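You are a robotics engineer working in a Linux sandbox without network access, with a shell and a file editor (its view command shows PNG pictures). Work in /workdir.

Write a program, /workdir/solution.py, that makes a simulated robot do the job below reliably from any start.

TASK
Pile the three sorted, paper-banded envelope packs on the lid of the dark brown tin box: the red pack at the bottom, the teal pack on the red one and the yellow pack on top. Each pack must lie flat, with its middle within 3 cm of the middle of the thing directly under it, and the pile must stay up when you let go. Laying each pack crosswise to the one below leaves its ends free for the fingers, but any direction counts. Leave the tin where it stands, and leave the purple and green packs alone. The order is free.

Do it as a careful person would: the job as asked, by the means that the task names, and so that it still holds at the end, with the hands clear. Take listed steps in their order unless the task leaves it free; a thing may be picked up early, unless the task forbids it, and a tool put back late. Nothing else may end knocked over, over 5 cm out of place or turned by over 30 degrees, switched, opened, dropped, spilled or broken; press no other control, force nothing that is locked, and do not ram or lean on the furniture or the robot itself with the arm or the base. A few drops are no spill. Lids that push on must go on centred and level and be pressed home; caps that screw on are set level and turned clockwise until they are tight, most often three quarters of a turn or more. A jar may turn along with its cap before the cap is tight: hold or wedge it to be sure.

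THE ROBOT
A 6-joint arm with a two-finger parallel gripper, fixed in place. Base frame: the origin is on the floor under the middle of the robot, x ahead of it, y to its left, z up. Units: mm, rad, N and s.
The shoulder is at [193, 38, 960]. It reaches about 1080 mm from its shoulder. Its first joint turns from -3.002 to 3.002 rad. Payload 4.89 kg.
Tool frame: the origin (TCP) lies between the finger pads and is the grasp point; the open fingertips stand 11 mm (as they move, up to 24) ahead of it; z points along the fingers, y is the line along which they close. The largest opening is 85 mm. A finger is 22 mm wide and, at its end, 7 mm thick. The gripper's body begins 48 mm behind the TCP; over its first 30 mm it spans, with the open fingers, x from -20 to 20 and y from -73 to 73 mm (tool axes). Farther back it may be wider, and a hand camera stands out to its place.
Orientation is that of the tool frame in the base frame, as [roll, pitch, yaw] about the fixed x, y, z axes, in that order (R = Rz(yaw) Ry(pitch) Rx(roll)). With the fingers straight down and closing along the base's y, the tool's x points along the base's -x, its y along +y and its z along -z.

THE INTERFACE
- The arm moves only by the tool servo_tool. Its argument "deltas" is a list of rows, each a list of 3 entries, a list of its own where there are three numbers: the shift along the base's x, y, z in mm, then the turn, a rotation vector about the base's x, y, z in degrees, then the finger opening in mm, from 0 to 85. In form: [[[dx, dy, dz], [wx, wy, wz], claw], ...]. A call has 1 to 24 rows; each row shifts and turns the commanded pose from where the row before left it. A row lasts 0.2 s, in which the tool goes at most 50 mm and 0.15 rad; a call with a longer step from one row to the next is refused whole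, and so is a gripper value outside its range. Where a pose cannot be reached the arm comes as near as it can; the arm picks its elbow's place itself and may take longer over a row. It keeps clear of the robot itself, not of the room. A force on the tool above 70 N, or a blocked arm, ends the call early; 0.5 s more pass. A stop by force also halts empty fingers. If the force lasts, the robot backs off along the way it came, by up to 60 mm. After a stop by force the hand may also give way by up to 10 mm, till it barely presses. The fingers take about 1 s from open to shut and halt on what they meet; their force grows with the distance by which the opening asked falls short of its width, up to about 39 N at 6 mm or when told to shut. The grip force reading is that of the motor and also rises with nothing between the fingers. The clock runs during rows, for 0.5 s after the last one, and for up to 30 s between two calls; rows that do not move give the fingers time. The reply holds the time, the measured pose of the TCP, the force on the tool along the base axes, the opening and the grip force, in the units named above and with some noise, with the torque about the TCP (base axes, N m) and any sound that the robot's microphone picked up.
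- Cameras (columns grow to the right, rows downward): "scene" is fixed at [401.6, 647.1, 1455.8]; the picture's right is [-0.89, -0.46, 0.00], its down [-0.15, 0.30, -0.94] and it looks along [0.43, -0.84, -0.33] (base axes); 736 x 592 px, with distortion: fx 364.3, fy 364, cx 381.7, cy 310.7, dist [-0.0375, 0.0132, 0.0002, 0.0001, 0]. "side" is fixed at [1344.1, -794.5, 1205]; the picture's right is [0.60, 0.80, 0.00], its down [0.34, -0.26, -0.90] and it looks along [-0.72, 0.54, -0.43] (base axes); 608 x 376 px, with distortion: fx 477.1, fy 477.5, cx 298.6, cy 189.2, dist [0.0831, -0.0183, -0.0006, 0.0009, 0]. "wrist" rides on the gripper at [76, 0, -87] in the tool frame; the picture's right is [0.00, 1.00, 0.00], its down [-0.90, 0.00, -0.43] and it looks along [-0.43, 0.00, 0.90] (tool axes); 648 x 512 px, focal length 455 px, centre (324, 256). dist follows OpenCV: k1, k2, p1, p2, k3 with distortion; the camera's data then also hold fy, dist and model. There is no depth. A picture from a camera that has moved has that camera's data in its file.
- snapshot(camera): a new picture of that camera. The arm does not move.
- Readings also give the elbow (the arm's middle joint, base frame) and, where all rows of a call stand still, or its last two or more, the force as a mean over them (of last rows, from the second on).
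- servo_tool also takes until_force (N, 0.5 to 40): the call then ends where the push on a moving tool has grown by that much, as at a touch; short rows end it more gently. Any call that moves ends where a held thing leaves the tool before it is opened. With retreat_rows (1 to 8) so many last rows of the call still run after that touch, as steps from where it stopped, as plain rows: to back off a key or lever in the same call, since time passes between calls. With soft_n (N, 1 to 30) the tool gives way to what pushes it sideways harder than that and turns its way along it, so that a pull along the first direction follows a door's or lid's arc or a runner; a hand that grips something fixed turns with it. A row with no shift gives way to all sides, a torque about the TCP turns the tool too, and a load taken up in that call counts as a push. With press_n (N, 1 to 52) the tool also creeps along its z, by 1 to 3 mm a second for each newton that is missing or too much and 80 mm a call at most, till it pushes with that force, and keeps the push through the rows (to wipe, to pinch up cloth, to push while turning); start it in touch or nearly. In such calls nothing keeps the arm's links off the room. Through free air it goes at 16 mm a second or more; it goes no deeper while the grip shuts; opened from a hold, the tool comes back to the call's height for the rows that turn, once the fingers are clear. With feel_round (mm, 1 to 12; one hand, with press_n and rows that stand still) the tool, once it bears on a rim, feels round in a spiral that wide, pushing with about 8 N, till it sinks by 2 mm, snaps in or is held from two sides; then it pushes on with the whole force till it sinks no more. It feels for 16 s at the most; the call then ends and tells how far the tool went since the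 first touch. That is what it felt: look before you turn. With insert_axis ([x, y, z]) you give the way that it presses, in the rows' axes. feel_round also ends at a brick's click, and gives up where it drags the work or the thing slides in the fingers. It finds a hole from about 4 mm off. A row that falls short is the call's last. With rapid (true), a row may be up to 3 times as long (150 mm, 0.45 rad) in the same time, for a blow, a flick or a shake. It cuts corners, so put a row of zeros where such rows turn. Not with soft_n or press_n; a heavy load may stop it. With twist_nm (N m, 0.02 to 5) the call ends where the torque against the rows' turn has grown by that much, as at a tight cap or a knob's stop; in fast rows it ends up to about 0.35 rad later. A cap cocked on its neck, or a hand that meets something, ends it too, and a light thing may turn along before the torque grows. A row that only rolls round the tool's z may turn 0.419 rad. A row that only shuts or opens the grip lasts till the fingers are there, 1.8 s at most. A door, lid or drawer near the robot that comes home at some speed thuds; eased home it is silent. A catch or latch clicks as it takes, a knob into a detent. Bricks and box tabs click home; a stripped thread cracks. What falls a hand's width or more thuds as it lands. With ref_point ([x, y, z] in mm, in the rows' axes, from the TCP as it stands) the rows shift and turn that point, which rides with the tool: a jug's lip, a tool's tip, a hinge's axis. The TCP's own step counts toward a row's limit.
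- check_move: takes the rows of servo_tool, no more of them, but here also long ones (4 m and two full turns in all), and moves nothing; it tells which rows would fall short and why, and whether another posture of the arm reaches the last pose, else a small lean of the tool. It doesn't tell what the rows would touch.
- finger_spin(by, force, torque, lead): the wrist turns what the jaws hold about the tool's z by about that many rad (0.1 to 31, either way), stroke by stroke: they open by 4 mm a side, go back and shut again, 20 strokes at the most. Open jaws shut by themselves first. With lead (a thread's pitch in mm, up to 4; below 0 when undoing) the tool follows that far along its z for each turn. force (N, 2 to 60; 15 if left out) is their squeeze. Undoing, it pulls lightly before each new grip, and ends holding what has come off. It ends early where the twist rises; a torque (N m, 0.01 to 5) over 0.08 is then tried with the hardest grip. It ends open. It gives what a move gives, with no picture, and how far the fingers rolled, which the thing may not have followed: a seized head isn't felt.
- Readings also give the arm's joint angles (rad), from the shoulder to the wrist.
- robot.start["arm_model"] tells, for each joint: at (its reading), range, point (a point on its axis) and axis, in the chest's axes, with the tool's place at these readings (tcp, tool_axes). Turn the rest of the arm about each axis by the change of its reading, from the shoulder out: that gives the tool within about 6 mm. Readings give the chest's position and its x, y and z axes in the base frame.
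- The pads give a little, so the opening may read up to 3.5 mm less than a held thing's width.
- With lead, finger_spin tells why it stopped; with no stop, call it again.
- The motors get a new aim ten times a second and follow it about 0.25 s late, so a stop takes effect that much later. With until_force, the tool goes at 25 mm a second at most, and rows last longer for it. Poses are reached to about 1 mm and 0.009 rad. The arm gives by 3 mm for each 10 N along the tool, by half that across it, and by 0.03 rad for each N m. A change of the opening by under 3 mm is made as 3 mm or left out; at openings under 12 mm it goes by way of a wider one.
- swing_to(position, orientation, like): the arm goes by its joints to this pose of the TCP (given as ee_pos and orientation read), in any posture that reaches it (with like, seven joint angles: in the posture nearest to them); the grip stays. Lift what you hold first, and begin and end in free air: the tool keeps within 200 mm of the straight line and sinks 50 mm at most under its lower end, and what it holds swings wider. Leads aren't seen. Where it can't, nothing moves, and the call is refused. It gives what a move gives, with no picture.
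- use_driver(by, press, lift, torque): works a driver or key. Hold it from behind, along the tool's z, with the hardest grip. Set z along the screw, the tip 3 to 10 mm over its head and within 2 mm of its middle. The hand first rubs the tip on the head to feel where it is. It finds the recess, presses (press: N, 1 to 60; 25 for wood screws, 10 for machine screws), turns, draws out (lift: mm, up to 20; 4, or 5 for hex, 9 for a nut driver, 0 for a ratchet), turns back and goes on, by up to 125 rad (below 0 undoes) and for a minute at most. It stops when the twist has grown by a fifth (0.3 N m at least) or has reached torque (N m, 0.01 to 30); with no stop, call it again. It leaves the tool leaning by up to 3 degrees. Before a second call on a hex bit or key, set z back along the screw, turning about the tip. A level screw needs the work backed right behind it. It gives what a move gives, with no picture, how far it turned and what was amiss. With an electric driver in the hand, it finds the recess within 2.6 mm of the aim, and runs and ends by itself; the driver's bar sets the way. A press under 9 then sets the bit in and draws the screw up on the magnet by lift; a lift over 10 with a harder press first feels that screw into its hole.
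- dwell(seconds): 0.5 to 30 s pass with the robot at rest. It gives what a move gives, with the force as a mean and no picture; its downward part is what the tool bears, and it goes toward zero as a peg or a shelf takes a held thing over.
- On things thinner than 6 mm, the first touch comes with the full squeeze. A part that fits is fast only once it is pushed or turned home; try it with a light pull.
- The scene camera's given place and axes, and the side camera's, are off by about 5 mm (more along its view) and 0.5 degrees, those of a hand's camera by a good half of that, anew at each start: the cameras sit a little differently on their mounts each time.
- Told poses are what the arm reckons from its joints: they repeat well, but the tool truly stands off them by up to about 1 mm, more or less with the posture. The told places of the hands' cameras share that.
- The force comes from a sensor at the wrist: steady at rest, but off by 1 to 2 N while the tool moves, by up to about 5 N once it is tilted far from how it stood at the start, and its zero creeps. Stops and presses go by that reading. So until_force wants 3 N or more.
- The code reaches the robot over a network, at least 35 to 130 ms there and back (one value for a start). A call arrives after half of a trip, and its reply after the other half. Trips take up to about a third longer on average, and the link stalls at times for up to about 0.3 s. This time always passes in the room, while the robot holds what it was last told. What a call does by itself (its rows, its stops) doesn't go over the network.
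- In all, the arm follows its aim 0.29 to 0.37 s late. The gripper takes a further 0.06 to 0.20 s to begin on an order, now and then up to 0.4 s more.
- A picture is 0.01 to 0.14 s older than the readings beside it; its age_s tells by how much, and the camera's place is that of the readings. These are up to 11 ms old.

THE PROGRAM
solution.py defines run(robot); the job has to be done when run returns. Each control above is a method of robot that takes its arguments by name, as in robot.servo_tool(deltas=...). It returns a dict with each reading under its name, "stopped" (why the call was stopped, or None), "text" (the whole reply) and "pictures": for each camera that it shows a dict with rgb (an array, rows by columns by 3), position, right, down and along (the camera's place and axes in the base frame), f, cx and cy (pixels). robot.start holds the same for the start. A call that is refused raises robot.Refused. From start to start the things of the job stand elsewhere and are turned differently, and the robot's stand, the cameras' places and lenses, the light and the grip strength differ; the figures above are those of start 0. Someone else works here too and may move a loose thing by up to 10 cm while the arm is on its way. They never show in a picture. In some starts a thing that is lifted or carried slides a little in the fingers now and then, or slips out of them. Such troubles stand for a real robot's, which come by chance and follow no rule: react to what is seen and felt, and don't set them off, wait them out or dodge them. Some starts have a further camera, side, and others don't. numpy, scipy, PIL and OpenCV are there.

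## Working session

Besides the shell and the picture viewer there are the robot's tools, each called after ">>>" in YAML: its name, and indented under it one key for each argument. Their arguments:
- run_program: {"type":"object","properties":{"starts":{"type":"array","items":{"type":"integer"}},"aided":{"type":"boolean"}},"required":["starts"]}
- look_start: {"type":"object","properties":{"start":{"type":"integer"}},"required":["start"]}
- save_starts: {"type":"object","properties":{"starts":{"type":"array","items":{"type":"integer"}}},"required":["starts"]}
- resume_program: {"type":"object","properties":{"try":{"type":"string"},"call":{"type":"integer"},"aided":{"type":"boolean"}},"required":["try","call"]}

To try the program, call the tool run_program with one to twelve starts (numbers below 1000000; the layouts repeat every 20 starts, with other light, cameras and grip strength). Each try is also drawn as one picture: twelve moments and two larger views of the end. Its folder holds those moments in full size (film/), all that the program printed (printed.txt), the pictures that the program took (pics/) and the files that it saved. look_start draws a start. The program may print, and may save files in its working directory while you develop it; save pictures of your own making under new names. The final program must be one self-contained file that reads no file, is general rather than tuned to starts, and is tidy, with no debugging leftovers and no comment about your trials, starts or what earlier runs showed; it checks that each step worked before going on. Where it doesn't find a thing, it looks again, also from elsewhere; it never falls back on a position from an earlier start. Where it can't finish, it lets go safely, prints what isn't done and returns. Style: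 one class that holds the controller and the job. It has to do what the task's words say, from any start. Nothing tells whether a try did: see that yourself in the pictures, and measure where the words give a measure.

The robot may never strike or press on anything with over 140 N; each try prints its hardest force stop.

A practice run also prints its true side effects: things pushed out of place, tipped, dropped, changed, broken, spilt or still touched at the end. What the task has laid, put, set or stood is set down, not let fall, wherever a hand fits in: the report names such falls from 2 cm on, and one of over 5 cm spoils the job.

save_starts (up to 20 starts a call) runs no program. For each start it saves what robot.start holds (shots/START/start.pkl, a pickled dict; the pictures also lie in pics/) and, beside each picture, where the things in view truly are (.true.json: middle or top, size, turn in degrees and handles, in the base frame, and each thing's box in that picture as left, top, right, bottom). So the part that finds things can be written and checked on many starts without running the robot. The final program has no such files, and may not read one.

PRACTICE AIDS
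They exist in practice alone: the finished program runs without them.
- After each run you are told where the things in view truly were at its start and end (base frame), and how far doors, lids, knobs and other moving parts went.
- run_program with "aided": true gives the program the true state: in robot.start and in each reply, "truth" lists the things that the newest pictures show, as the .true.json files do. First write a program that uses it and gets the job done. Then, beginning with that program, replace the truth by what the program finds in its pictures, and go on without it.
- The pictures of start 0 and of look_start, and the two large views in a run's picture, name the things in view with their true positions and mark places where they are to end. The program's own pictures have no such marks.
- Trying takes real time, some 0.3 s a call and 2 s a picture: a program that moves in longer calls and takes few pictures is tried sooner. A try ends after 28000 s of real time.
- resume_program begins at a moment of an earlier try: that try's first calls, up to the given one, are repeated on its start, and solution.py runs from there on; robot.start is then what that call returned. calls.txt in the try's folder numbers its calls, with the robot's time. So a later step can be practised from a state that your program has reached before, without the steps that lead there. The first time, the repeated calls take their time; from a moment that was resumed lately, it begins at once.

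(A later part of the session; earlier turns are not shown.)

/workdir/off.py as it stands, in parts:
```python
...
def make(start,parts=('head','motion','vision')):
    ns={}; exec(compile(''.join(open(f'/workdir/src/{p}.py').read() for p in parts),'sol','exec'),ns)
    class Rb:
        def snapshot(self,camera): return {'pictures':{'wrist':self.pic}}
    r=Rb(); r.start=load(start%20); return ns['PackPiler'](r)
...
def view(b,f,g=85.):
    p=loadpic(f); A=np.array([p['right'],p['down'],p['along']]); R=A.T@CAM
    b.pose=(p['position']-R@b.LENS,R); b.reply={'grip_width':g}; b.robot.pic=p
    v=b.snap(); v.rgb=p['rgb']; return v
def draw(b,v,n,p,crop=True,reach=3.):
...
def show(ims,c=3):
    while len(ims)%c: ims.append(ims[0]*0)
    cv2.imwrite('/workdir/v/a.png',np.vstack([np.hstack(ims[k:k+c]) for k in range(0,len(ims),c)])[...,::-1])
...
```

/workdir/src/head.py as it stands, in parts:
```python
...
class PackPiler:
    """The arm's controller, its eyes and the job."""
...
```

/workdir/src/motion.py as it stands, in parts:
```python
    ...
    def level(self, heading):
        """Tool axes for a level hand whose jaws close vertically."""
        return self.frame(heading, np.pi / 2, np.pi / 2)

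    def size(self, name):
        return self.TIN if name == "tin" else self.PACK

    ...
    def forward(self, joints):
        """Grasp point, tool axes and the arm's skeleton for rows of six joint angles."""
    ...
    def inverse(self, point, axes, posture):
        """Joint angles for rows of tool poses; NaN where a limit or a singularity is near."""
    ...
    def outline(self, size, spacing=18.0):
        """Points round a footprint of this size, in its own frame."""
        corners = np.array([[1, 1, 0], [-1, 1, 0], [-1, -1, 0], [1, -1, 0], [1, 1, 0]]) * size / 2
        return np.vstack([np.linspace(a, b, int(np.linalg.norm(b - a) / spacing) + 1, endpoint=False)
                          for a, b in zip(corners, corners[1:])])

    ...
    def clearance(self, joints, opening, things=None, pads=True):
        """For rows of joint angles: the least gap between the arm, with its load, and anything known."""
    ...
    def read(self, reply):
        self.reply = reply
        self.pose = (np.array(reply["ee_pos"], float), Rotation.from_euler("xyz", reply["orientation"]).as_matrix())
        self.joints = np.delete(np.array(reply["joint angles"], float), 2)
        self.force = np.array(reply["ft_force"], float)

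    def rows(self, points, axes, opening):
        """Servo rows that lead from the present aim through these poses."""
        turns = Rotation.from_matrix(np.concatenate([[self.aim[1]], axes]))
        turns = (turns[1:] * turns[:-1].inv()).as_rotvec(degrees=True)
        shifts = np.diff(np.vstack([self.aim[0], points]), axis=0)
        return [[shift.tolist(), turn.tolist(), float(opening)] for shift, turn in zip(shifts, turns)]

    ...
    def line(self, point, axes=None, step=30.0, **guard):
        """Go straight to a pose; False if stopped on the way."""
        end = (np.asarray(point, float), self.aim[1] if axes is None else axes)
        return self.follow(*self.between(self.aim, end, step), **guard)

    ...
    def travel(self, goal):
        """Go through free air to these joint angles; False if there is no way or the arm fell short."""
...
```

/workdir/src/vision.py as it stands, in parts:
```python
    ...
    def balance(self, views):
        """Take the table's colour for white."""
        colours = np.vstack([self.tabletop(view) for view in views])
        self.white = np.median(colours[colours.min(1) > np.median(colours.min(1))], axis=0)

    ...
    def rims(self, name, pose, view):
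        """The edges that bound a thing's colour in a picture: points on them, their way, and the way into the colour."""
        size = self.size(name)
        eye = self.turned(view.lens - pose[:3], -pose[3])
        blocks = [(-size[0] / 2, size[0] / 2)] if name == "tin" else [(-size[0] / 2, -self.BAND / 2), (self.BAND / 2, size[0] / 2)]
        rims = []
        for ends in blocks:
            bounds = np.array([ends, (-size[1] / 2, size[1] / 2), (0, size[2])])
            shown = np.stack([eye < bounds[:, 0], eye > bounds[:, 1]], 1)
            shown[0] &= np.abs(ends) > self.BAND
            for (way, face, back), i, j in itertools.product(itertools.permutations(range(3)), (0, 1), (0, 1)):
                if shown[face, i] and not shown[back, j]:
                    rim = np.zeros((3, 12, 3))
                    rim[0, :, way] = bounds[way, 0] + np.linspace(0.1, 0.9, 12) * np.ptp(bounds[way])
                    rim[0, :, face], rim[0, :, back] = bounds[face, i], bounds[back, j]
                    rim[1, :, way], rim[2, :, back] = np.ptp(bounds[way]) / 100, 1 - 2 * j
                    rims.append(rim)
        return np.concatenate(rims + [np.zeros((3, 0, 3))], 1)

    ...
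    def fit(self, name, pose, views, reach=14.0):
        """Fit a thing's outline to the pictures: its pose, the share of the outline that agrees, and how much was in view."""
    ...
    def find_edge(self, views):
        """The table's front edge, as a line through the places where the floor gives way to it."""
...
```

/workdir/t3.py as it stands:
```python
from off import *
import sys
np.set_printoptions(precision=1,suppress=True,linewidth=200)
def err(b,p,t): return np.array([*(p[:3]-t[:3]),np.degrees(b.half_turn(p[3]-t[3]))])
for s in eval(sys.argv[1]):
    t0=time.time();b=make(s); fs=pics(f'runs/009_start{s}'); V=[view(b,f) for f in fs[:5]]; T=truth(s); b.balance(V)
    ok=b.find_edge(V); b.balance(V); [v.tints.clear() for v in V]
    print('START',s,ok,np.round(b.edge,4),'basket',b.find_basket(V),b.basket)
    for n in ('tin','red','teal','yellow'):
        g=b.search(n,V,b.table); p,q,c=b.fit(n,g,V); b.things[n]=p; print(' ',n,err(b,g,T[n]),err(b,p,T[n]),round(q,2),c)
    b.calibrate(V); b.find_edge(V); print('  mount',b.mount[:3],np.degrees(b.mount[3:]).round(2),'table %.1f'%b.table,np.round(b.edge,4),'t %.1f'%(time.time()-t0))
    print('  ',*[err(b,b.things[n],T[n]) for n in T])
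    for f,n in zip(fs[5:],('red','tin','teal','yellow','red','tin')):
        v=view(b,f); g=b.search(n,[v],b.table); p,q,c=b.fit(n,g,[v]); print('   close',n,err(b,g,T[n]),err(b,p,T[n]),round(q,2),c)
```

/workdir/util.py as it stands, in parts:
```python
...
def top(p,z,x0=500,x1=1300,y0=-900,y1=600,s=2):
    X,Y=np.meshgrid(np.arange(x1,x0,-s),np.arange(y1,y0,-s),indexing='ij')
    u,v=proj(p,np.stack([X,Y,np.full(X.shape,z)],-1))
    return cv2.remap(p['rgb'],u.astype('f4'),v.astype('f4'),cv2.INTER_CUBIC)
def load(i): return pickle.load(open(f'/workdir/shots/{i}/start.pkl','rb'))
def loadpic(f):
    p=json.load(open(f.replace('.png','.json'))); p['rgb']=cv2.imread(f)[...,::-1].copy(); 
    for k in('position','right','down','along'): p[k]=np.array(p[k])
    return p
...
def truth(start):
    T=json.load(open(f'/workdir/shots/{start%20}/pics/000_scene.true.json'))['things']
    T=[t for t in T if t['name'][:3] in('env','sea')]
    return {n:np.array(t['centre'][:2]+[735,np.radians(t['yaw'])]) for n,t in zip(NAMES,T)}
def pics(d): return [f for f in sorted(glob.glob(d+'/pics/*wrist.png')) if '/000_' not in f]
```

View /workdir/v/a.png

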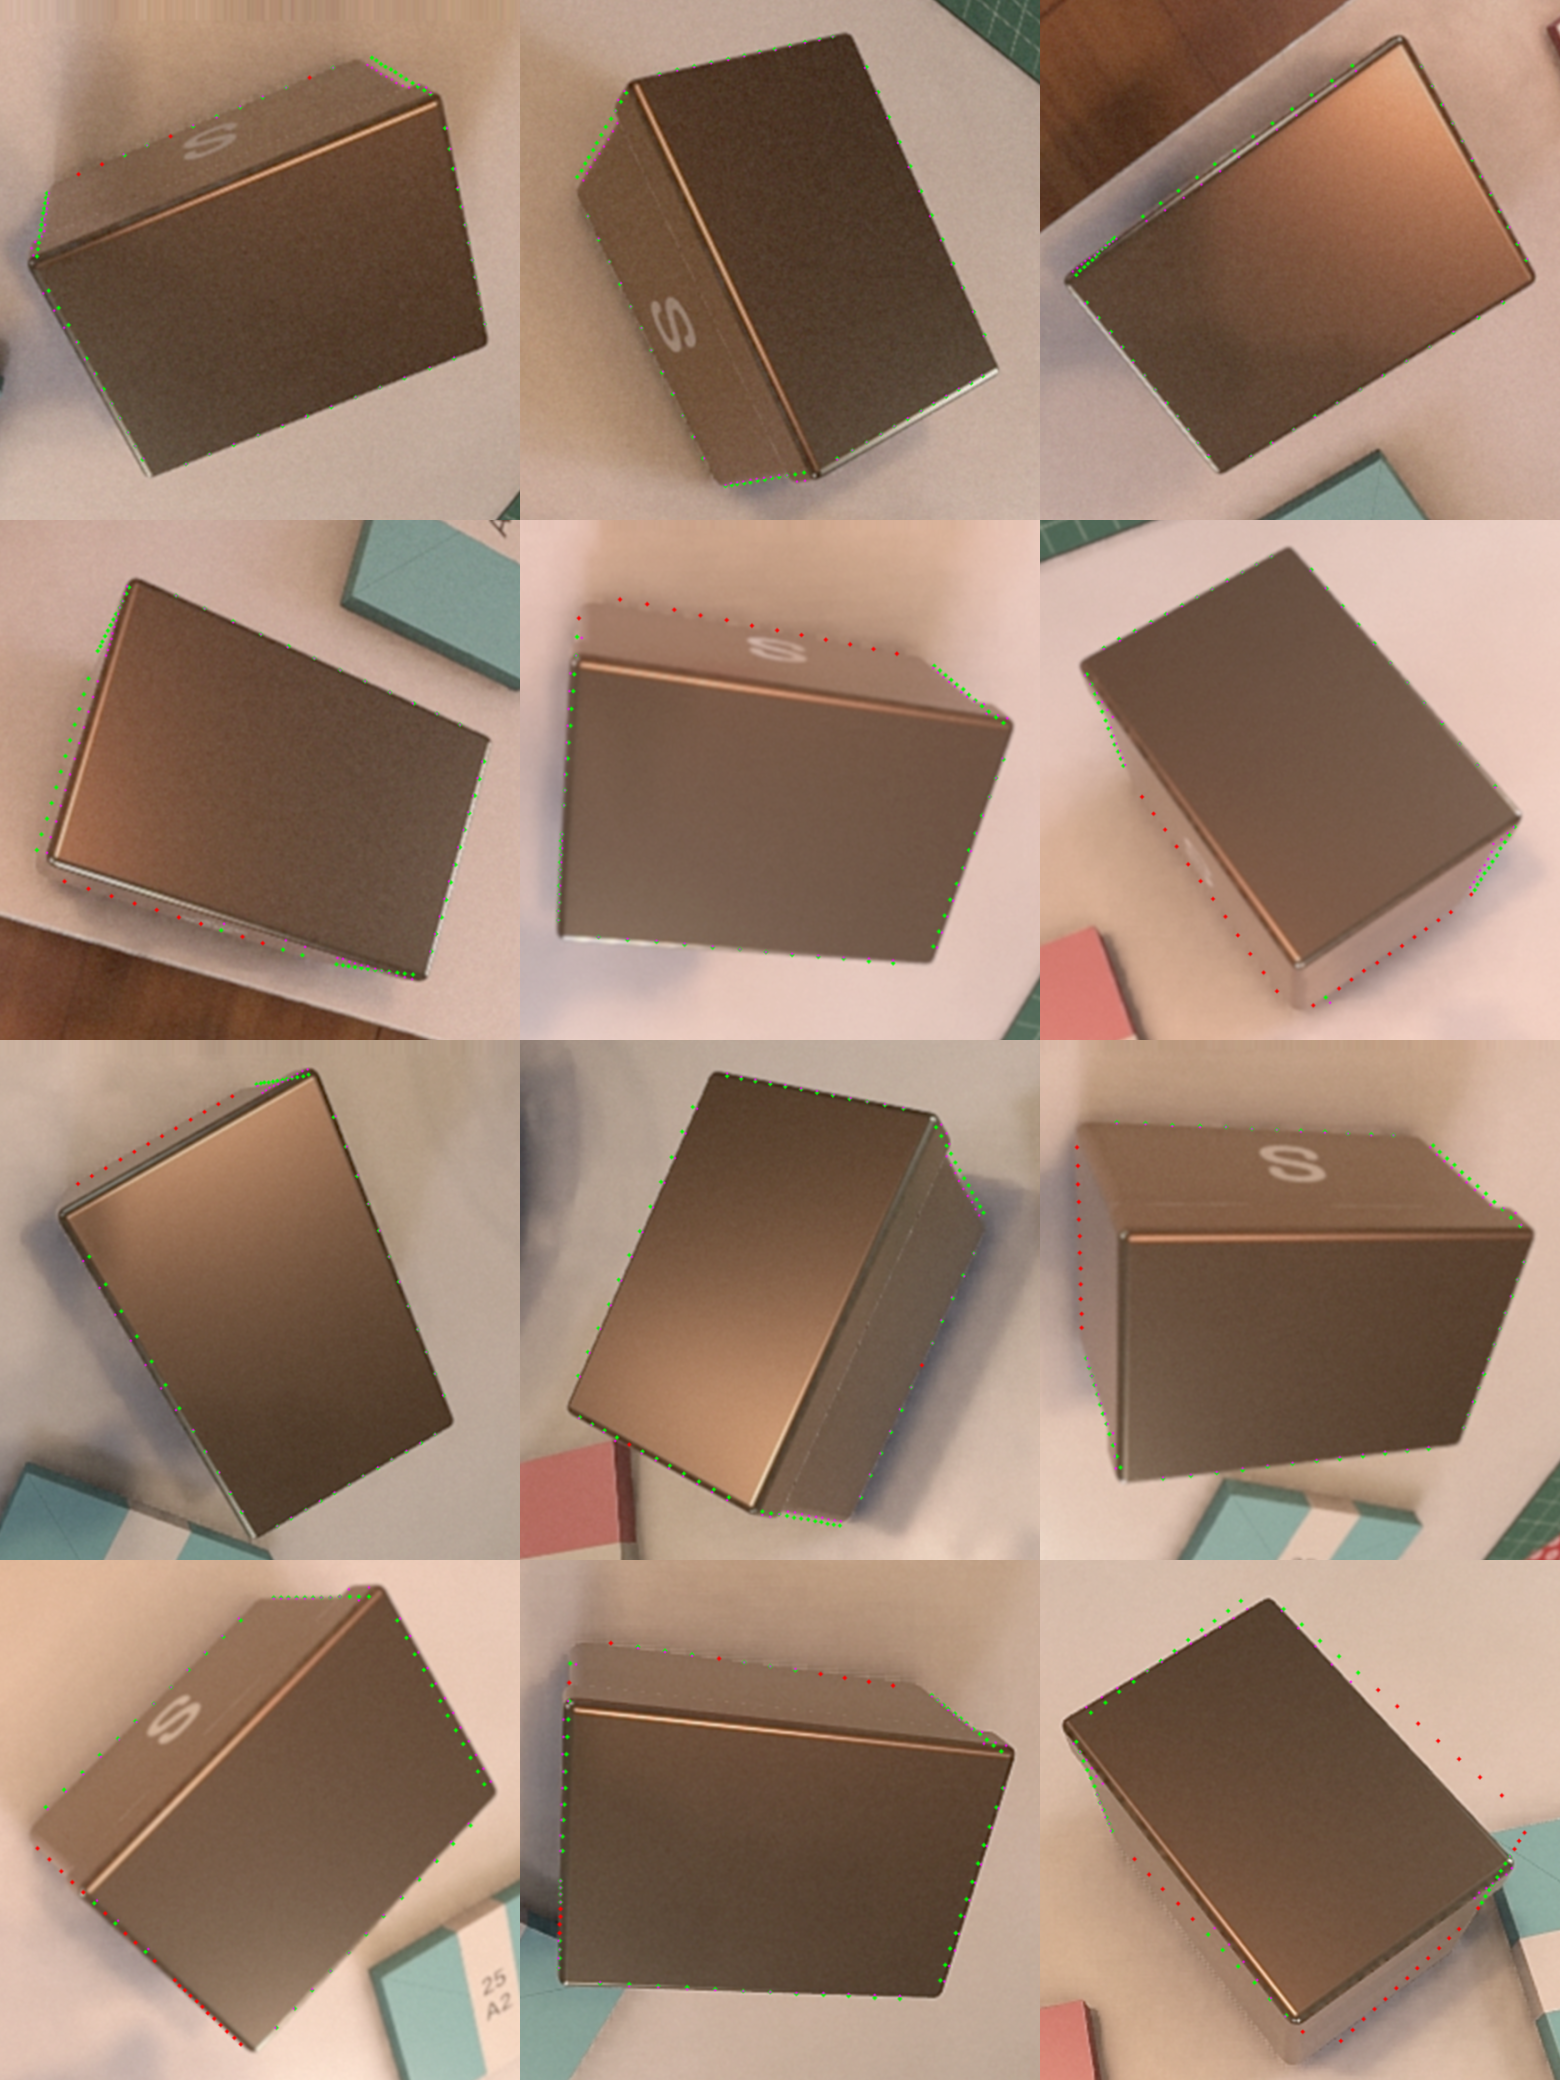

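```bash
cd /workdir && python3 - <<'E'
s=open('src/vision.py').read()
old=s[s.index("        blocks = [(-size[0]"):s.index("            shown = np.stack")]
new='''        if name == "tin":  # Its sides mirror the table: only the lid has a sharp outline.
            blocks, heights = [(-size[0] / 2, size[0] / 2)], (size[2] - 4, size[2])
        else:
            blocks, heights = [(-size[0] / 2, -self.BAND / 2), (self.BAND / 2, size[0] / 2)], (0, size[2])
        rims = []
        for ends in blocks:
            bounds = np.array([ends, (-size[1] / 2, size[1] / 2), heights])
'''
s=s.replace(old,new)
open('src/vision.py','w').write(s)
E
python3 t3.py '(21,23,26,27,31,34)' | grep -v 'close [ry]\|close teal\|^  red\|^  teal\|^  yel'
cat > t6.py <<'E'
from off import *
import glob
np.set_printoptions(precision=1,suppress=True,linewidth=200)
b=make(0); V=[view(b,f) for f in pics('runs/003_start0')]; print(len(V)); b.balance(V); b.find_edge(V); print(b.edge); b.mount[0]=1e-3
T=truth(0); ims=[]
for k,g,n,p in ((18,80.5,'red',(629,-150,735,1)),(21,50.5,'red',(629,-150,735,1)),(26,50.5,'red',(629,-150,735,1)),(29,50.5,'red',(629,-150,735,1)),(31,15.5,'red',(629,-150,735,1)),(36,15.5,'red',(629,-149,885,1)),(39,15.5,'red',(788,-359,880,-21)),(39,15.5,'tin',(800,-364,735,-111)),(42,15.5,'red',(788,-359,838,-21)),(54,26,'red',(788,-359,830,-21)),(57,26,'red',(788,-359,830,-21))):
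    v=view(b,f'runs/008_start0/pics/{k:03d}_wrist.png',g); t=np.array(p,float); t[3]=np.radians(t[3]); 
    for d in ((0,0,0,0),(8,-9,0,.06),(-12,15,0,-.1)):
        p,q,c=b.fit(n,t+d,[v],20); print(k,n,(p-t)*[1,1,1,57.3],round(q,2),c,end=' | ')
    print(); v.rgb=v.rgb.copy(); v.rgb[np.isnan(v.colour[...,0]),2]=120; ims.append(cv2.resize(draw(b,v,n,p,False),(520,410),interpolation=cv2.INTER_AREA))
show(ims)
E
python3 t6.py
```

```text
START 21 True [598.  -0.] basket 0.52847624 [1004.  256.]
  tin [-1.   0.   0.   1.5] [-1.2 -0.8  0.  -1.4] 0.73 118
  mount [2.6 3.  0.3] [ 0.  -0.1 -0.4] table 736.3 [598.1   0. ] t 1.7
   [0.3 0.4 1.3 0.3] [0.8 1.4 1.3 0.9] [-0.1 -0.5  1.3 -0. ] [-0.7  0.7  1.3 -0. ]
   close tin [3.  0.  1.3 1.5] [0.6 1.3 1.3 0.7] 1.0 48
   close tin [-1.   0.   1.3  1.5] [ 3.6 -2.9  1.3  0.4] 0.75 48
START 23 True [546.3  -0. ] basket 0.6190081 [952. 232.]
  tin [-1.  1.  0.  0.] [0.8 2.4 0.  0.2] 0.83 115
  mount [-1.  -0.1 -0. ] [-0.1 -0.  -0.2] table 737.3 [547.6   0. ] t 1.5
   [-0.8 -0.8  2.3  0.1] [ 0.2  0.8  2.3 -0.1] [ 0.  -1.4  2.3  0.1] [-0.8 -0.4  2.3  0. ]
   close tin [-1.   1.   2.3  0. ] [0.  1.  2.3 0. ] 0.96 48
   close tin [-1.   1.   2.3  0. ] [-0.6  1.4  2.3 -0.1] 0.94 48
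START 26 True [597.4  -0. ] basket 0.6150166 [1004.  232.]
  tin [-2.  4.  0.  3.] [-0.  -0.2  0.  -0.3] 0.88 52
  mount [-1.3 -2.5 -0.3] [-0.6  0.2 -0.1] table 739.7 [597.8   0. ] t 1.9
   [-0.7 -0.2  4.7 -0.1] [-0.8  0.6  4.7 -0. ] [ 0.2 -2.   4.7  0.3] [-0.9 -0.3  4.7  0.1]
   close tin [-2.   4.   4.7 -4.5] [-2.8  1.2  4.7 -0.3] 1.0 48
   close tin [-2.   0.   4.7  3. ] [-3.7  2.   4.7 -0.2] 1.0 48
START 27 True [594.3   0. ] basket 0.542303 [1000.  232.]
  tin [-1.   3.   0.  -2.5] [0.8 1.3 0.  0.4] 0.33 122
  mount [-6.8  4.3  1. ] [ 0.1  0.2 -0.3] table 741.0 [599.2  -0. ] t 1.9
   [ 0.6 -0.9  6.   0.1] [ 1.2 -0.4  6.   1.1] [ 0.  -1.9  6.   0. ] [ 0.7 -1.2  6.   0. ]
   close tin [-1.  -5.   6.  -2.5] [-2.9 -2.1  6.   1.2] 1.0 48
   close tin [-5.  -1.   6.  -2.5] [-3.8 -2.   6.   0.3] 0.85 48
START 31 True [600.7  -0. ] basket 0.5377023 [1012.  260.]
  tin [ 3.  -2.   0.   2.5] [ 2.6 -1.6  0.   0.7] 0.67 138
  mount [ 3.3 -4.8 -0.8] [-0.1 -0.2 -0. ] table 731.6 [597.9   0. ] t 1.9
   [-0.5  0.1 -3.4 -0.1] [-0.1  0.6 -3.4  0.6] [ 2.  -1.1 -3.4 -0.2] [ 0.1  0.8 -3.4  0.1]
   close tin [ 3.  -2.  -3.4  2.5] [ 2.3 -0.3 -3.4  0.7] 0.94 48
   close tin [ 3.  -2.  -3.4  2.5] [ 2.2 -3.4 -3.4  1.4] 0.83 48
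START 34 True [550.1   0. ] basket 0.5227195 [948. 256.]
  tin [ 2.   1.   0.  -1.5] [0.5 1.3 0.  1. ] 0.77 141
  mount [-2.3 -4.5 -0.2] [-0.3  0.  -0.1] table 733.1 [548.6   0. ] t 1.9
   [-0.7 -0.5 -1.9  0.1] [-0.1 -0.4 -1.9  0.2] [-0.3 -0.7 -1.9  0.2] [-0.6  0.3 -1.9  0.3]
   close tin [-2.   1.  -1.9 -1.5] [-1.3  0.1 -1.9  0.2] 0.98 48
   close tin [ 2.  -3.  -1.9 -1.5] [ 0.1 -1.7 -1.9  0.3] 1.0 48
5
(np.float64(597.6601553294138), np.float64(-0.0009186530622812486))
18 red [ 1.7  1.1 -2.8  0.1] 0.95 60 | 18 red [ 1.7  1.1 -2.8  0.1] 0.95 60 | 18 red [ 1.7  1.1 -2.8  0.1] 0.95 60 | 
21 red [-1.5  1.8 -1.   0.2] 1.0 96 | 21 red [-1.5  1.8 -1.   0.2] 1.0 96 | 21 red [-1.5  1.8 -1.   0.2] 1.0 96 | 
26 red [-1.9  2.5  0.8  4.5] 1.0 48 | 26 red [-1.9  2.4  0.8  4.4] 1.0 48 | 26 red [-2.1  2.7  0.8  4.7] 1.0 48 | 
29 red [ 2.  -4.5  0.9 -2.8] 1.0 48 | 29 red [ 2.  -4.5  0.9 -2.7] 1.0 48 | 29 red [ 2.  -4.7  0.9 -3. ] 1.0 48 | 
31 red [ 1.4 -1.4  1.3  1.2] 1.0 36 | 31 red [ 1.4 -1.2  1.3  1.5] 1.0 36 | 31 red [ 1.4 -1.3  1.3  1.4] 1.0 36 | 
36 red [0.5 0.5 1.1 4.1] 1.0 36 | 36 red [0.5 0.5 1.1 4.1] 1.0 36 | 36 red [0.5 0.7 1.1 4.2] 1.0 36 | 
39 red [ 1.3 -0.2  0.9  2.7] 1.0 36 | 39 red [ 1.3 -0.1  0.9  2.8] 1.0 36 | 39 red [ 1.3 -0.3  0.9  2.6] 1.0 36 | 
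39 tin [ 8.1 -9.   0.   0.5] 0.93 30 | 39 tin [ 8.1 -9.1  0.   0.5] 0.93 30 | 39 tin [ 8.2 -9.1  0.   0.4] 0.93 30 | 
42 red [ 1.2 -0.5  0.9  2.6] 1.0 36 | 42 red [ 1.2 -0.4  0.9  2.7] 1.0 36 | 42 red [ 1.2 -0.6  0.9  2.5] 1.0 36 | 
54 red [ 0.9 -4.5  0.6 -1.9] 1.0 44 | 54 red [ 1.  -4.4  0.6 -1.8] 1.0 44 | 54 red [ 1.  -4.4  0.5 -1.8] 1.0 44 | 
57 red [0.4 0.4 0.2 2.4] 1.0 48 | 57 red [0.4 0.4 0.2 2.4] 1.0 48 | 57 red [0.3 0.6 0.2 2.6] 1.0 48 | 
```

View /workdir/v/a.png

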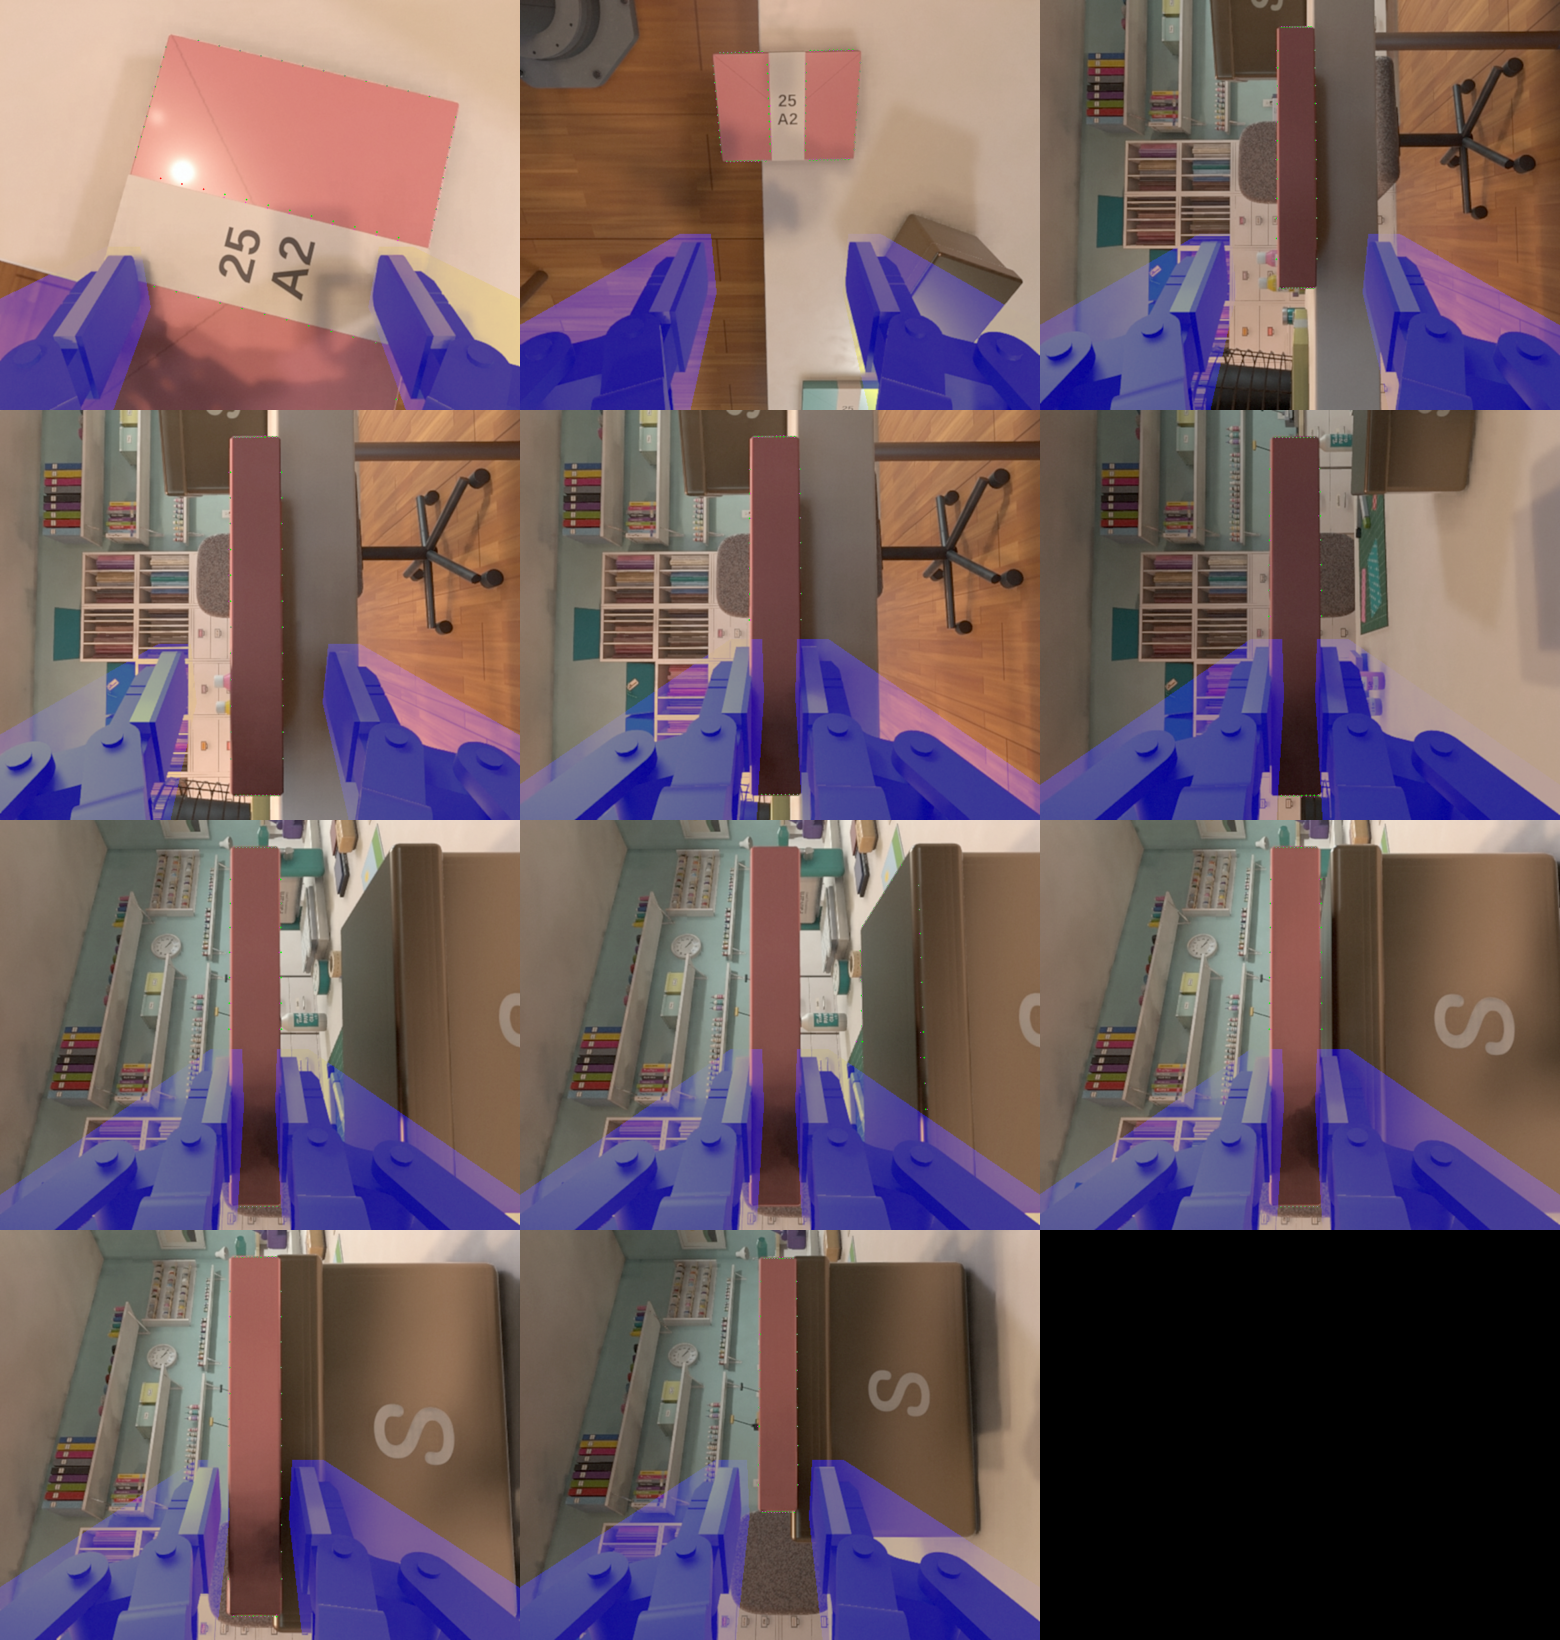

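```bash
cd /workdir && cat e3.py | head -40; cut -c1-260 runs/007_start0/printed.txt | head -40; python3 - <<'E'
from util import *
for i in range(20):
    s=load(i); print(i,np.add(s['chest position'],s['arm_model']['point'][0]).round(),s['chest position'],np.round(s['chest axes'][0],2),s['ee_pos'])
p=loadpic('runs/008_start0/pics/021_wrist.png'); p['rgb']=(255*(p['rgb']/255.)**.5).astype('u1')
ims=[]
for z in (0,400,780):
    m=top(p,z,-500,700,-700,500,2.4)
    for x in range(-400,700,100): cv2.line(m,(0,int((700-x)/2.4)),(500,int((700-x)/2.4)),(0,255,0) if x==0 else (0,90,0),1)
    for y in range(-600,500,100): cv2.line(m,(int((500-y)/2.4),0),(int((500-y)/2.4),500),(0,255,0) if y==0 else (0,90,0),1)
    ims.append(m)
s=cv2.imread('start0/pics/000_side.png')[...,::-1]; s=cv2.resize((255*(s/255.)**.6).astype('u1'),(1500,928))
cv2.imwrite('v/a.png',np.vstack([np.hstack(ims),s])[...,::-1])
E
```

```text
def run(robot):
    b=B(robot)
    EDGE=596
    b.move([620,-200,1050],frame(0,0,180))
    R=frame(0,0,180)
    b.move([850,-206,900],R,g=70)
    b.move([880,-206,785],R)
    b.move([895,-206,775]); b.move([895,-206,755],until_force=4)
    z=b.mp[2]
    b.move([680,-150,z-2],step=25,press_n=8); b.tr()
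    b.move([EDGE+25,-150,b.p[2]],frame(-45,0,180),step=20,ang=5,press_n=8); b.tr()
    b.move([620,-150,1050],g=50); b.snap(); b.tr()
    t=b.things()[0]; c=V(*t['centre']); h=t['yaw']; u=V(np.cos(np.radians(h)),np.sin(np.radians(h)),0)
    R=frame(h,90,90)
    b.swing([650,-150,1000],R,-1)
    d=28
    tcp=c+u*(-73+d-23.5)
    b.move(tcp-u*45+V(0,0,130),R)
    b.move(tcp-u*45,R); b.snap()
    b.move(tcp,R,step=15,hold=2); b.snap(); b.snap('side'); b.snap('scene')
    b.move(tcp,g=0,hold=3); b.tr(); b.snap()
    b.move(tcp+V(0,0,15),step=8,hold=3); b.tr(); b.snap()
    b.move(tcp+V(0,0,150),step=25,hold=3); b.tr(); b.snap();b.snap('side')
    tin=b.things()[1]; T=V(*tin['centre']); h=tin['yaw']+90; u=V(np.cos(np.radians(h)),np.sin(np.radians(h)),0)
    R=frame(h,90,90)
    tcp=T+u*(-50-6-23.5); tcp[2]=838
    b.move(tcp+V(0,0,50),R,step=30,ang=5,hold=3); b.tr(); b.snap()
    b.move(tcp+V(0,0,8),step=20,hold=3); b.tr(); b.snap()
    for k in (4,2,1,0,-1,-2):
        b.move(tcp+V(0,0,k),hold=3); b.tr()
    b.move(tcp,hold=1)
    b.move(tcp,g=30,hold=3); b.tr(); b.snap(); b.snap('side')
    b.move(tcp-u*50,step=15); b.tr(); b.snap()
    b.move(tcp-u*80+V(0,0,150),g=85); b.tr()
move [ 620 -200 1050] -> [620.0, -199.6, 1049.6] dR [-0.02  0.11 -0.03] F [-0.3, 0.2, -0.2] T [-0.02, -0.04, 0.01] g 85.2 0.1 q [-0.569, 0.229, 0.0, 1.553, 1.782, 1.573, -0.569] t 2.7 STOP None []
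move [ 750 -206  950] -> [749.9, -206.3, 949.1] dR [-0.    0.21  0.07] F [-0.7, 0.6, 0.2] T [-0.07, -0.1, 0.01] g 80.5 0.1 q [-0.476, 0.588, 0.0, 1.3, 1.885, 1.573, 1.091] t 6.1 STOP None []
move [ 850 -206  900] -> [850.1, -206.5, 900.2] dR [ 0.12  0.25 -0.12] F [-1.6, -0.6, -1.2] T [0.04, -0.21, 0.04] g 80.5 0.1 q [-0.527, 0.712, 0.0, 1.421, 2.515, 1.21, 2.426] t 9.1 STOP None []
move [ 880 -206  785] -> [879.8, -206.7, 785.0] dR [ 0.02  0.22 -0.06] F [-1.4, -1.1, -0.7] T [0.09, -0.15, 0.07] g 80.5 0.1 q [-0.508, 0.932, 0.0, 1.349, 2.67, 1.216, 2.443] t 10.5 STOP None []
move [ 900 -206  775] -> [900.0, -206.3, 775.4] dR [ 0.02  0.22 -0.06] F [-1.7, -0.5, -1.0] T [0.03, -0.22, 0.03] g 80.5 0.0 q [-0.494, 0.984, 0.0, 1.271, 2.649, 1.222, 2.457] t 11.4 STOP None []
move [ 900 -206  750] -> [899.9, -206.2, 767.4] dR [-0.03  0.2   0.02] F [-1.6, -1.1, 0.7] T [0.07, -0.19, 0.1] g 80.5 0.3 q [-0.494, 0.997, 0.0, 1.271, 2.663, 1.223, 2.457] t 12.8 STOP stopped in row 1: the force on the tool changed by as much as was asked; t
  truth [('envelo', [905.0, -206.0, 743.0], 0.0, 0), ('sealed', [800.0, -364.0, 782.0], -111.0, 0), ('envelo', [729.0, -634.0, 743.0], 0.0, 0), ('envelo', [834.0, 47.0, 743.0], 0.0, 0)]
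move [ 620.  -150.   765.4] -> [640.8, -152.0, 763.4] dR [-3.08 -2.54  0.52] F [18.7, -4.2, 45.8] T [-1.27, -0.54, 0.37] g 84.5 18.4 q [-0.642, 0.637, 0.0, 2.183, 3.225, 1.18, 2.292] t 16.8 STOP None []
  truth [('env', [648.0, -159.0, 743.0], 2.0, 0), ('sea', [800.0, -364.0, 782.0], -111.0, 0), ('env', [729.0, -634.0, 743.0], 0.0, 0), ('env', [834.0, 47.0, 743.0], 0.0, 0)]
  truth [('envelo', [648.0, -159.0, 743.0], 2.0, 0), ('sealed', [800.0, -364.0, 782.0], -111.0, 0), ('envelo', [729.0, -634.0, 743.0], 0.0, 0), ('envelo', [834.0, 47.0, 743.0], 0.0, 0)]
  truth [('envelo', [648.0, -159.0, 743.0], 2.0, 0), ('sealed', [800.0, -364.0, 782.0], -111.0, 0), ('envelo', [729.0, -634.0, 743.0], 0.0, 0), ('envelo', [834.0, 47.0, 743.0], 0.0, 0)]
move [ 640.8 -152.   793.4] -> [632.6, -147.1, 771.0] dR [-0.28 -0.04  0.02] F [-1.0, -0.4, -1.3] T [0.01, -0.16, 0.03] g 80.0 0.2 q [-0.649, 0.59, 0.0, 2.187, 3.119, 1.168, 2.299] t 18.0 STOP stopped in row 1: the held thing left the tool; the commanded pose 
move [ 620 -150 1050] -> [620.5, -149.9, 1050.6] dR [ 0.   -0.26  0.41] F [0.5, -0.2, -0.5] T [0.04, 0.06, 0.0] g 50.5 0.0 q [-0.496, 0.192, 0.0, 1.599, 1.794, 1.569, 1.068] t 21.0 STOP None []
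  truth [('envelo', [635.0, -151.0, 743.0], 7.0, 0), ('sealed', [800.0, -364.0, 782.0], -111.0, 0), ('envelo', [729.0, -634.0, 743.0], 0.0, 0), ('envelo', [834.0, 47.0, 743.0], 0.0, 0)]
  truth [('env', [635.0, -151.0, 743.0], 7.0, 0), ('sea', [800.0, -364.0, 782.0], -111.0, 0), ('env', [729.0, -634.0, 743.0], 0.0, 0), ('env', [834.0, 47.0, 743.0], 0.0, 0)]
0 [ 60.  -0. 960.] [-0.1, -0.1, 960.0] [1. 0. 0.] [310.2, -384.6, 1039.8]
1 [ 60.   0. 960.] [-0.1, 0.2, 960.0] [1. 0. 0.] [456.6, -15.4, 994.2]
2 [ 60.   0. 960.] [-0.0, 0.1, 959.8] [ 1. -0.  0.] [604.1, -170.0, 986.0]
3 [ 60.  -0. 960.] [0.0, -0.1, 960.1] [1. 0. 0.] [466.7, -311.5, 976.4]
4 [ 60.  -0. 960.] [0.0, -0.1, 960.1] [1. 0. 0.] [518.0, -340.3, 1008.8]
5 [ 60.   0. 960.] [0.1, 0.0, 960.0] [1. 0. 0.] [441.9, -315.9, 1030.6]
6 [ 60.   0. 960.] [0.0, -0.0, 960.0] [ 1. -0.  0.] [486.0, -220.4, 1031.4]
7 [ 60.   0. 960.] [0.0, 0.1, 960.1] [1. 0. 0.] [566.8, -300.0, 1043.7]
8 [ 60.   0. 960.] [-0.0, 0.1, 959.9] [1. 0. 0.] [261.7, -417.6, 1067.5]
9 [ 60.  -0. 960.] [0.0, -0.1, 960.0] [ 1. -0.  0.] [489.8, -168.0, 1005.8]
10 [ 60.   0. 960.] [-0.1, 0.1, 959.9] [ 1. -0.  0.] [291.8, -380.4, 1039.8]
11 [ 60.   0. 960.] [-0.2, 0.1, 960.0] [1. 0. 0.] [248.9, -372.6, 1002.8]
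12 [ 60.  -0. 960.] [-0.1, -0.2, 960.0] [ 1. -0.  0.] [535.1, 166.6, 1003.4]
13 [ 60.  -0. 960.] [-0.0, -0.3, 960.0] [1. 0. 0.] [201.3, -476.7, 1012.2]
14 [ 60.   0. 960.] [0.2, 0.1, 959.9] [ 1. -0.  0.] [580.2, 133.2, 969.0]
15 [ 60.   0. 960.] [0.1, 0.1, 960.1] [1. 0. 0.] [378.8, -357.5, 987.4]
16 [ 60.   0. 960.] [0.2, 0.0, 960.0] [1. 0. 0.] [549.9, -292.6, 1008.2]
17 [ 60.  -0. 960.] [0.1, -0.2, 960.2] [1. 0. 0.] [559.8, -37.7, 1042.2]
18 [ 60.   0. 960.] [-0.1, 0.0, 959.8] [ 1. -0.  0.] [442.7, -183.5, 1009.8]
19 [ 60.   0. 960.] [0.1, 0.0, 960.0] [ 1. -0.  0.] [623.0, -52.2, 1073.2]
```

View /workdir/v/a.png

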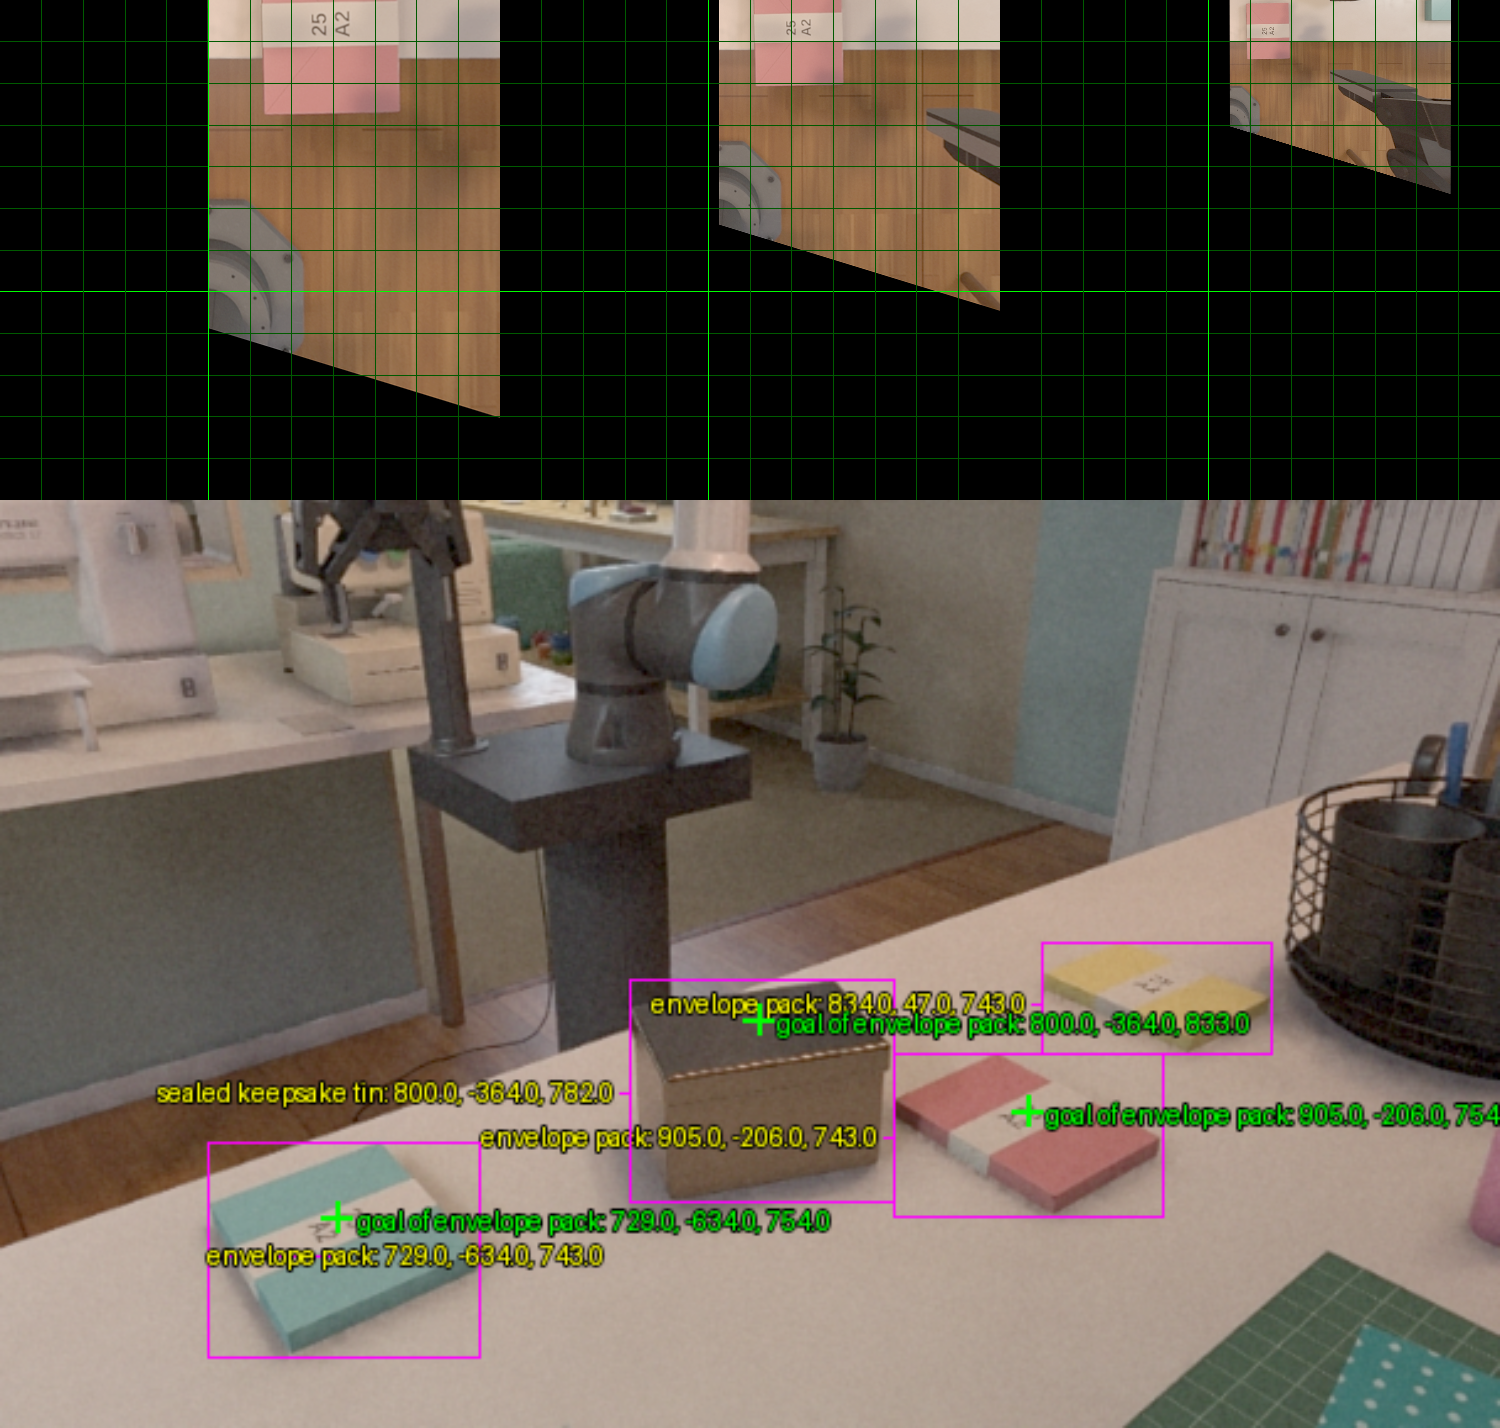

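```bash
cd /workdir && python3 - <<'E'
from util import *
p=load(0)['pictures']['side']
for u,v in ((515,800),(750,755),(408,748),(455,748),(622,755)):
    x=cv2.undistortPoints(np.array([[[u/2.467,(v-500)/2.467]]]),np.array([[p['f'],0,p['cx']],[0,p['fy'],p['cy']],[0,0,1]]),np.array(p['dist']))[0,0]
    d=np.array(p['along'])+x[0]*np.array(p['right'])+x[1]*np.array(p['down']); o=np.array(p['position'])
    print((o+d*(798-o[2])/d[2]).round())
E
cat > src/probe.py <<'E'
def run(robot):
    import re,json
    b=PackPiler(robot); b.edge=(595.,0.)
    b.line([b.pose[0][0],b.pose[0][1],1150])
    q=b.inverse(np.array([600,-200,950.]),b.level(-.5),-1)[0]; print(b.travel(q))
    out=[]
    for x in (440,490,540):
      for h in (-60,-45,-30,-15,0,15,30):
        for y in range(-700,401,50):
            R=b.level(np.radians(h)); P=np.array([x,y,743.]); j=b.inverse(P,R,-1)[0]
            if np.isnan(j[0]): continue
            c=float(b.clearance(j,16)[0])
            W=P-242*R[:,2]
            if W[0]>370 or abs(W[1])>420: continue
            up=b.inverse(P+[0,0,150],R,-1)[0]
            if np.isnan(up[0]): continue
            way=np.vstack([np.linspace(b.joints,up,5)[1:],j]); p,a,_=b.forward(way)
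            t=robot.check_move(deltas=b.rows(p,a,16))['text']
            out.append((x,y,h,c,j.tolist(),t))
    json.dump(out,open('probe.json','w')); print(len(out))
E
cat src/head.py src/motion.py src/probe.py > solution.py
```

```text
[ 170. -219.  798.]
[181. 108. 798.]
[-106. -227.  798.]
[ -71. -178.  798.]
[ 83. -23. 798.]
```

>>> run_program:
  starts: [0]
  aided: true

```text
start 0: the program ran to its end; ended at 39 s after 205 calls; force stops 0; side effects: none; picture: runs/010_start0/film.png
truly, at the start (base frame, mm): envelope pack middle [905.0, -206.0, 743.0], turned 0.0 degrees; sealed keepsake tin middle [800.0, -364.0, 782.0], turned -111.0 degrees; envelope pack middle [729.0, -634.0, 743.0], turned 0.0 degrees; envelope pack middle [834.0, 47.0, 743.0], turned 0.0 degrees
truly, at the end (base frame, mm): envelope pack middle [905.0, -206.0, 743.0], turned 0.0 degrees; sealed keepsake tin middle [800.0, -364.0, 782.0], turned -111.0 degrees; envelope pack middle [729.0, -634.0, 743.0], turned 0.0 degrees; envelope pack middle [834.0, 47.0, 743.0], turned 0.0 degrees
True
201
```

```bash
cd /workdir && cat > t7.py <<'E'
from off import *
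import json,re,collections
D=json.load(open('runs/010_start0/probe.json'))
print(collections.Counter(re.sub(r'[-\d.]+','#',d[5]) for d in D).most_common(6))
b=make(0); b.edge=(900,0.)
for st in ((np.array([0,0,0,0.]),np.array([340,300,798.])),(np.array([35,-55,0,0.]),np.array([290,340,798.]))):
    b.STAND=st
    c=b.clearance(np.array([d[4] for d in D]),16); ok=np.array(['every row' in d[5] for d in D])
    print('ok sorted',np.sort(c[ok])[:25].round()); print('bad',np.sort(c[~ok]).round())
for d,k in zip(D,c):
    if 'every row' not in d[5] and k>0: print(d[:3],round(k),np.round(d[4],2),d[5][:200])
E
python3 t7.py
```

```text
[('every row is in reach', 165), ("would fall short: row # (row #: the arm would meet the robot's body; short by # mm and # rad; no clear posture reaches the last pose from here; it does with the tool turned by [#, #, #] rad about the base axes)", 35), ("would fall short: row # (row #: the arm would meet the robot's body; short by # mm and # rad; another posture of the arm reaches the last pose)", 1)]
ok sorted [-25. -14.  -7.  -4.   2.   4.   4.   5.   7.   7.   7.  11.  14.  15.
  16.  16.  17.  18.  19.  19.  20.  20.  21.  23.  24.]
bad [-43. -34. -34. -14.  -7.  -7.  -5.  -5.  -5.  -5.  -5.  -5.  -5.  -5.
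  -5.  -4.  -3.  -1.   2.   2.   3.   7.   7.   8.  10.  12.  17.  23.
  28.  28.  30.  31.  35.  37.  58.  59.]
ok sorted [-17.  -3.  -3.  -2.  -1.   1.   1.   1.   2.   2.   3.   4.   5.   5.
   5.   6.   6.   7.   8.   8.   9.   9.   9.  10.  11.]
bad [-44. -44. -40. -31. -17. -17. -17. -13. -13.  -5.  -5.  -5.  -5.  -5.
  -5.  -5.  -5.  -5.  -5.  -5.  -5.  -5.  -5.  -5.  -5.  -5.  -5.  -5.
  -5.  -5.  -4.  -4.  -3.  -2.   1.   4.]
[540, -250, -15] 1 [-1.1   0.88  2.39  1.69 -0.73  1.57] would fall short: row 5 (row 5: the arm would meet the robot's body; short by 7.0 mm and 0.0 rad; no clear posture reaches the last pose from here; it does with the tool turned by [0.0, 0.0, -0.262] r
[540, -200, 0] 4 [-1.14  0.88  2.38  1.69 -0.43  1.57] would fall short: row 5 (row 5: the arm would meet the robot's body; short by 9.0 mm and 0.0 rad; no clear posture reaches the last pose from here; it does with the tool turned by [0.0, 0.192, -0.192]
```

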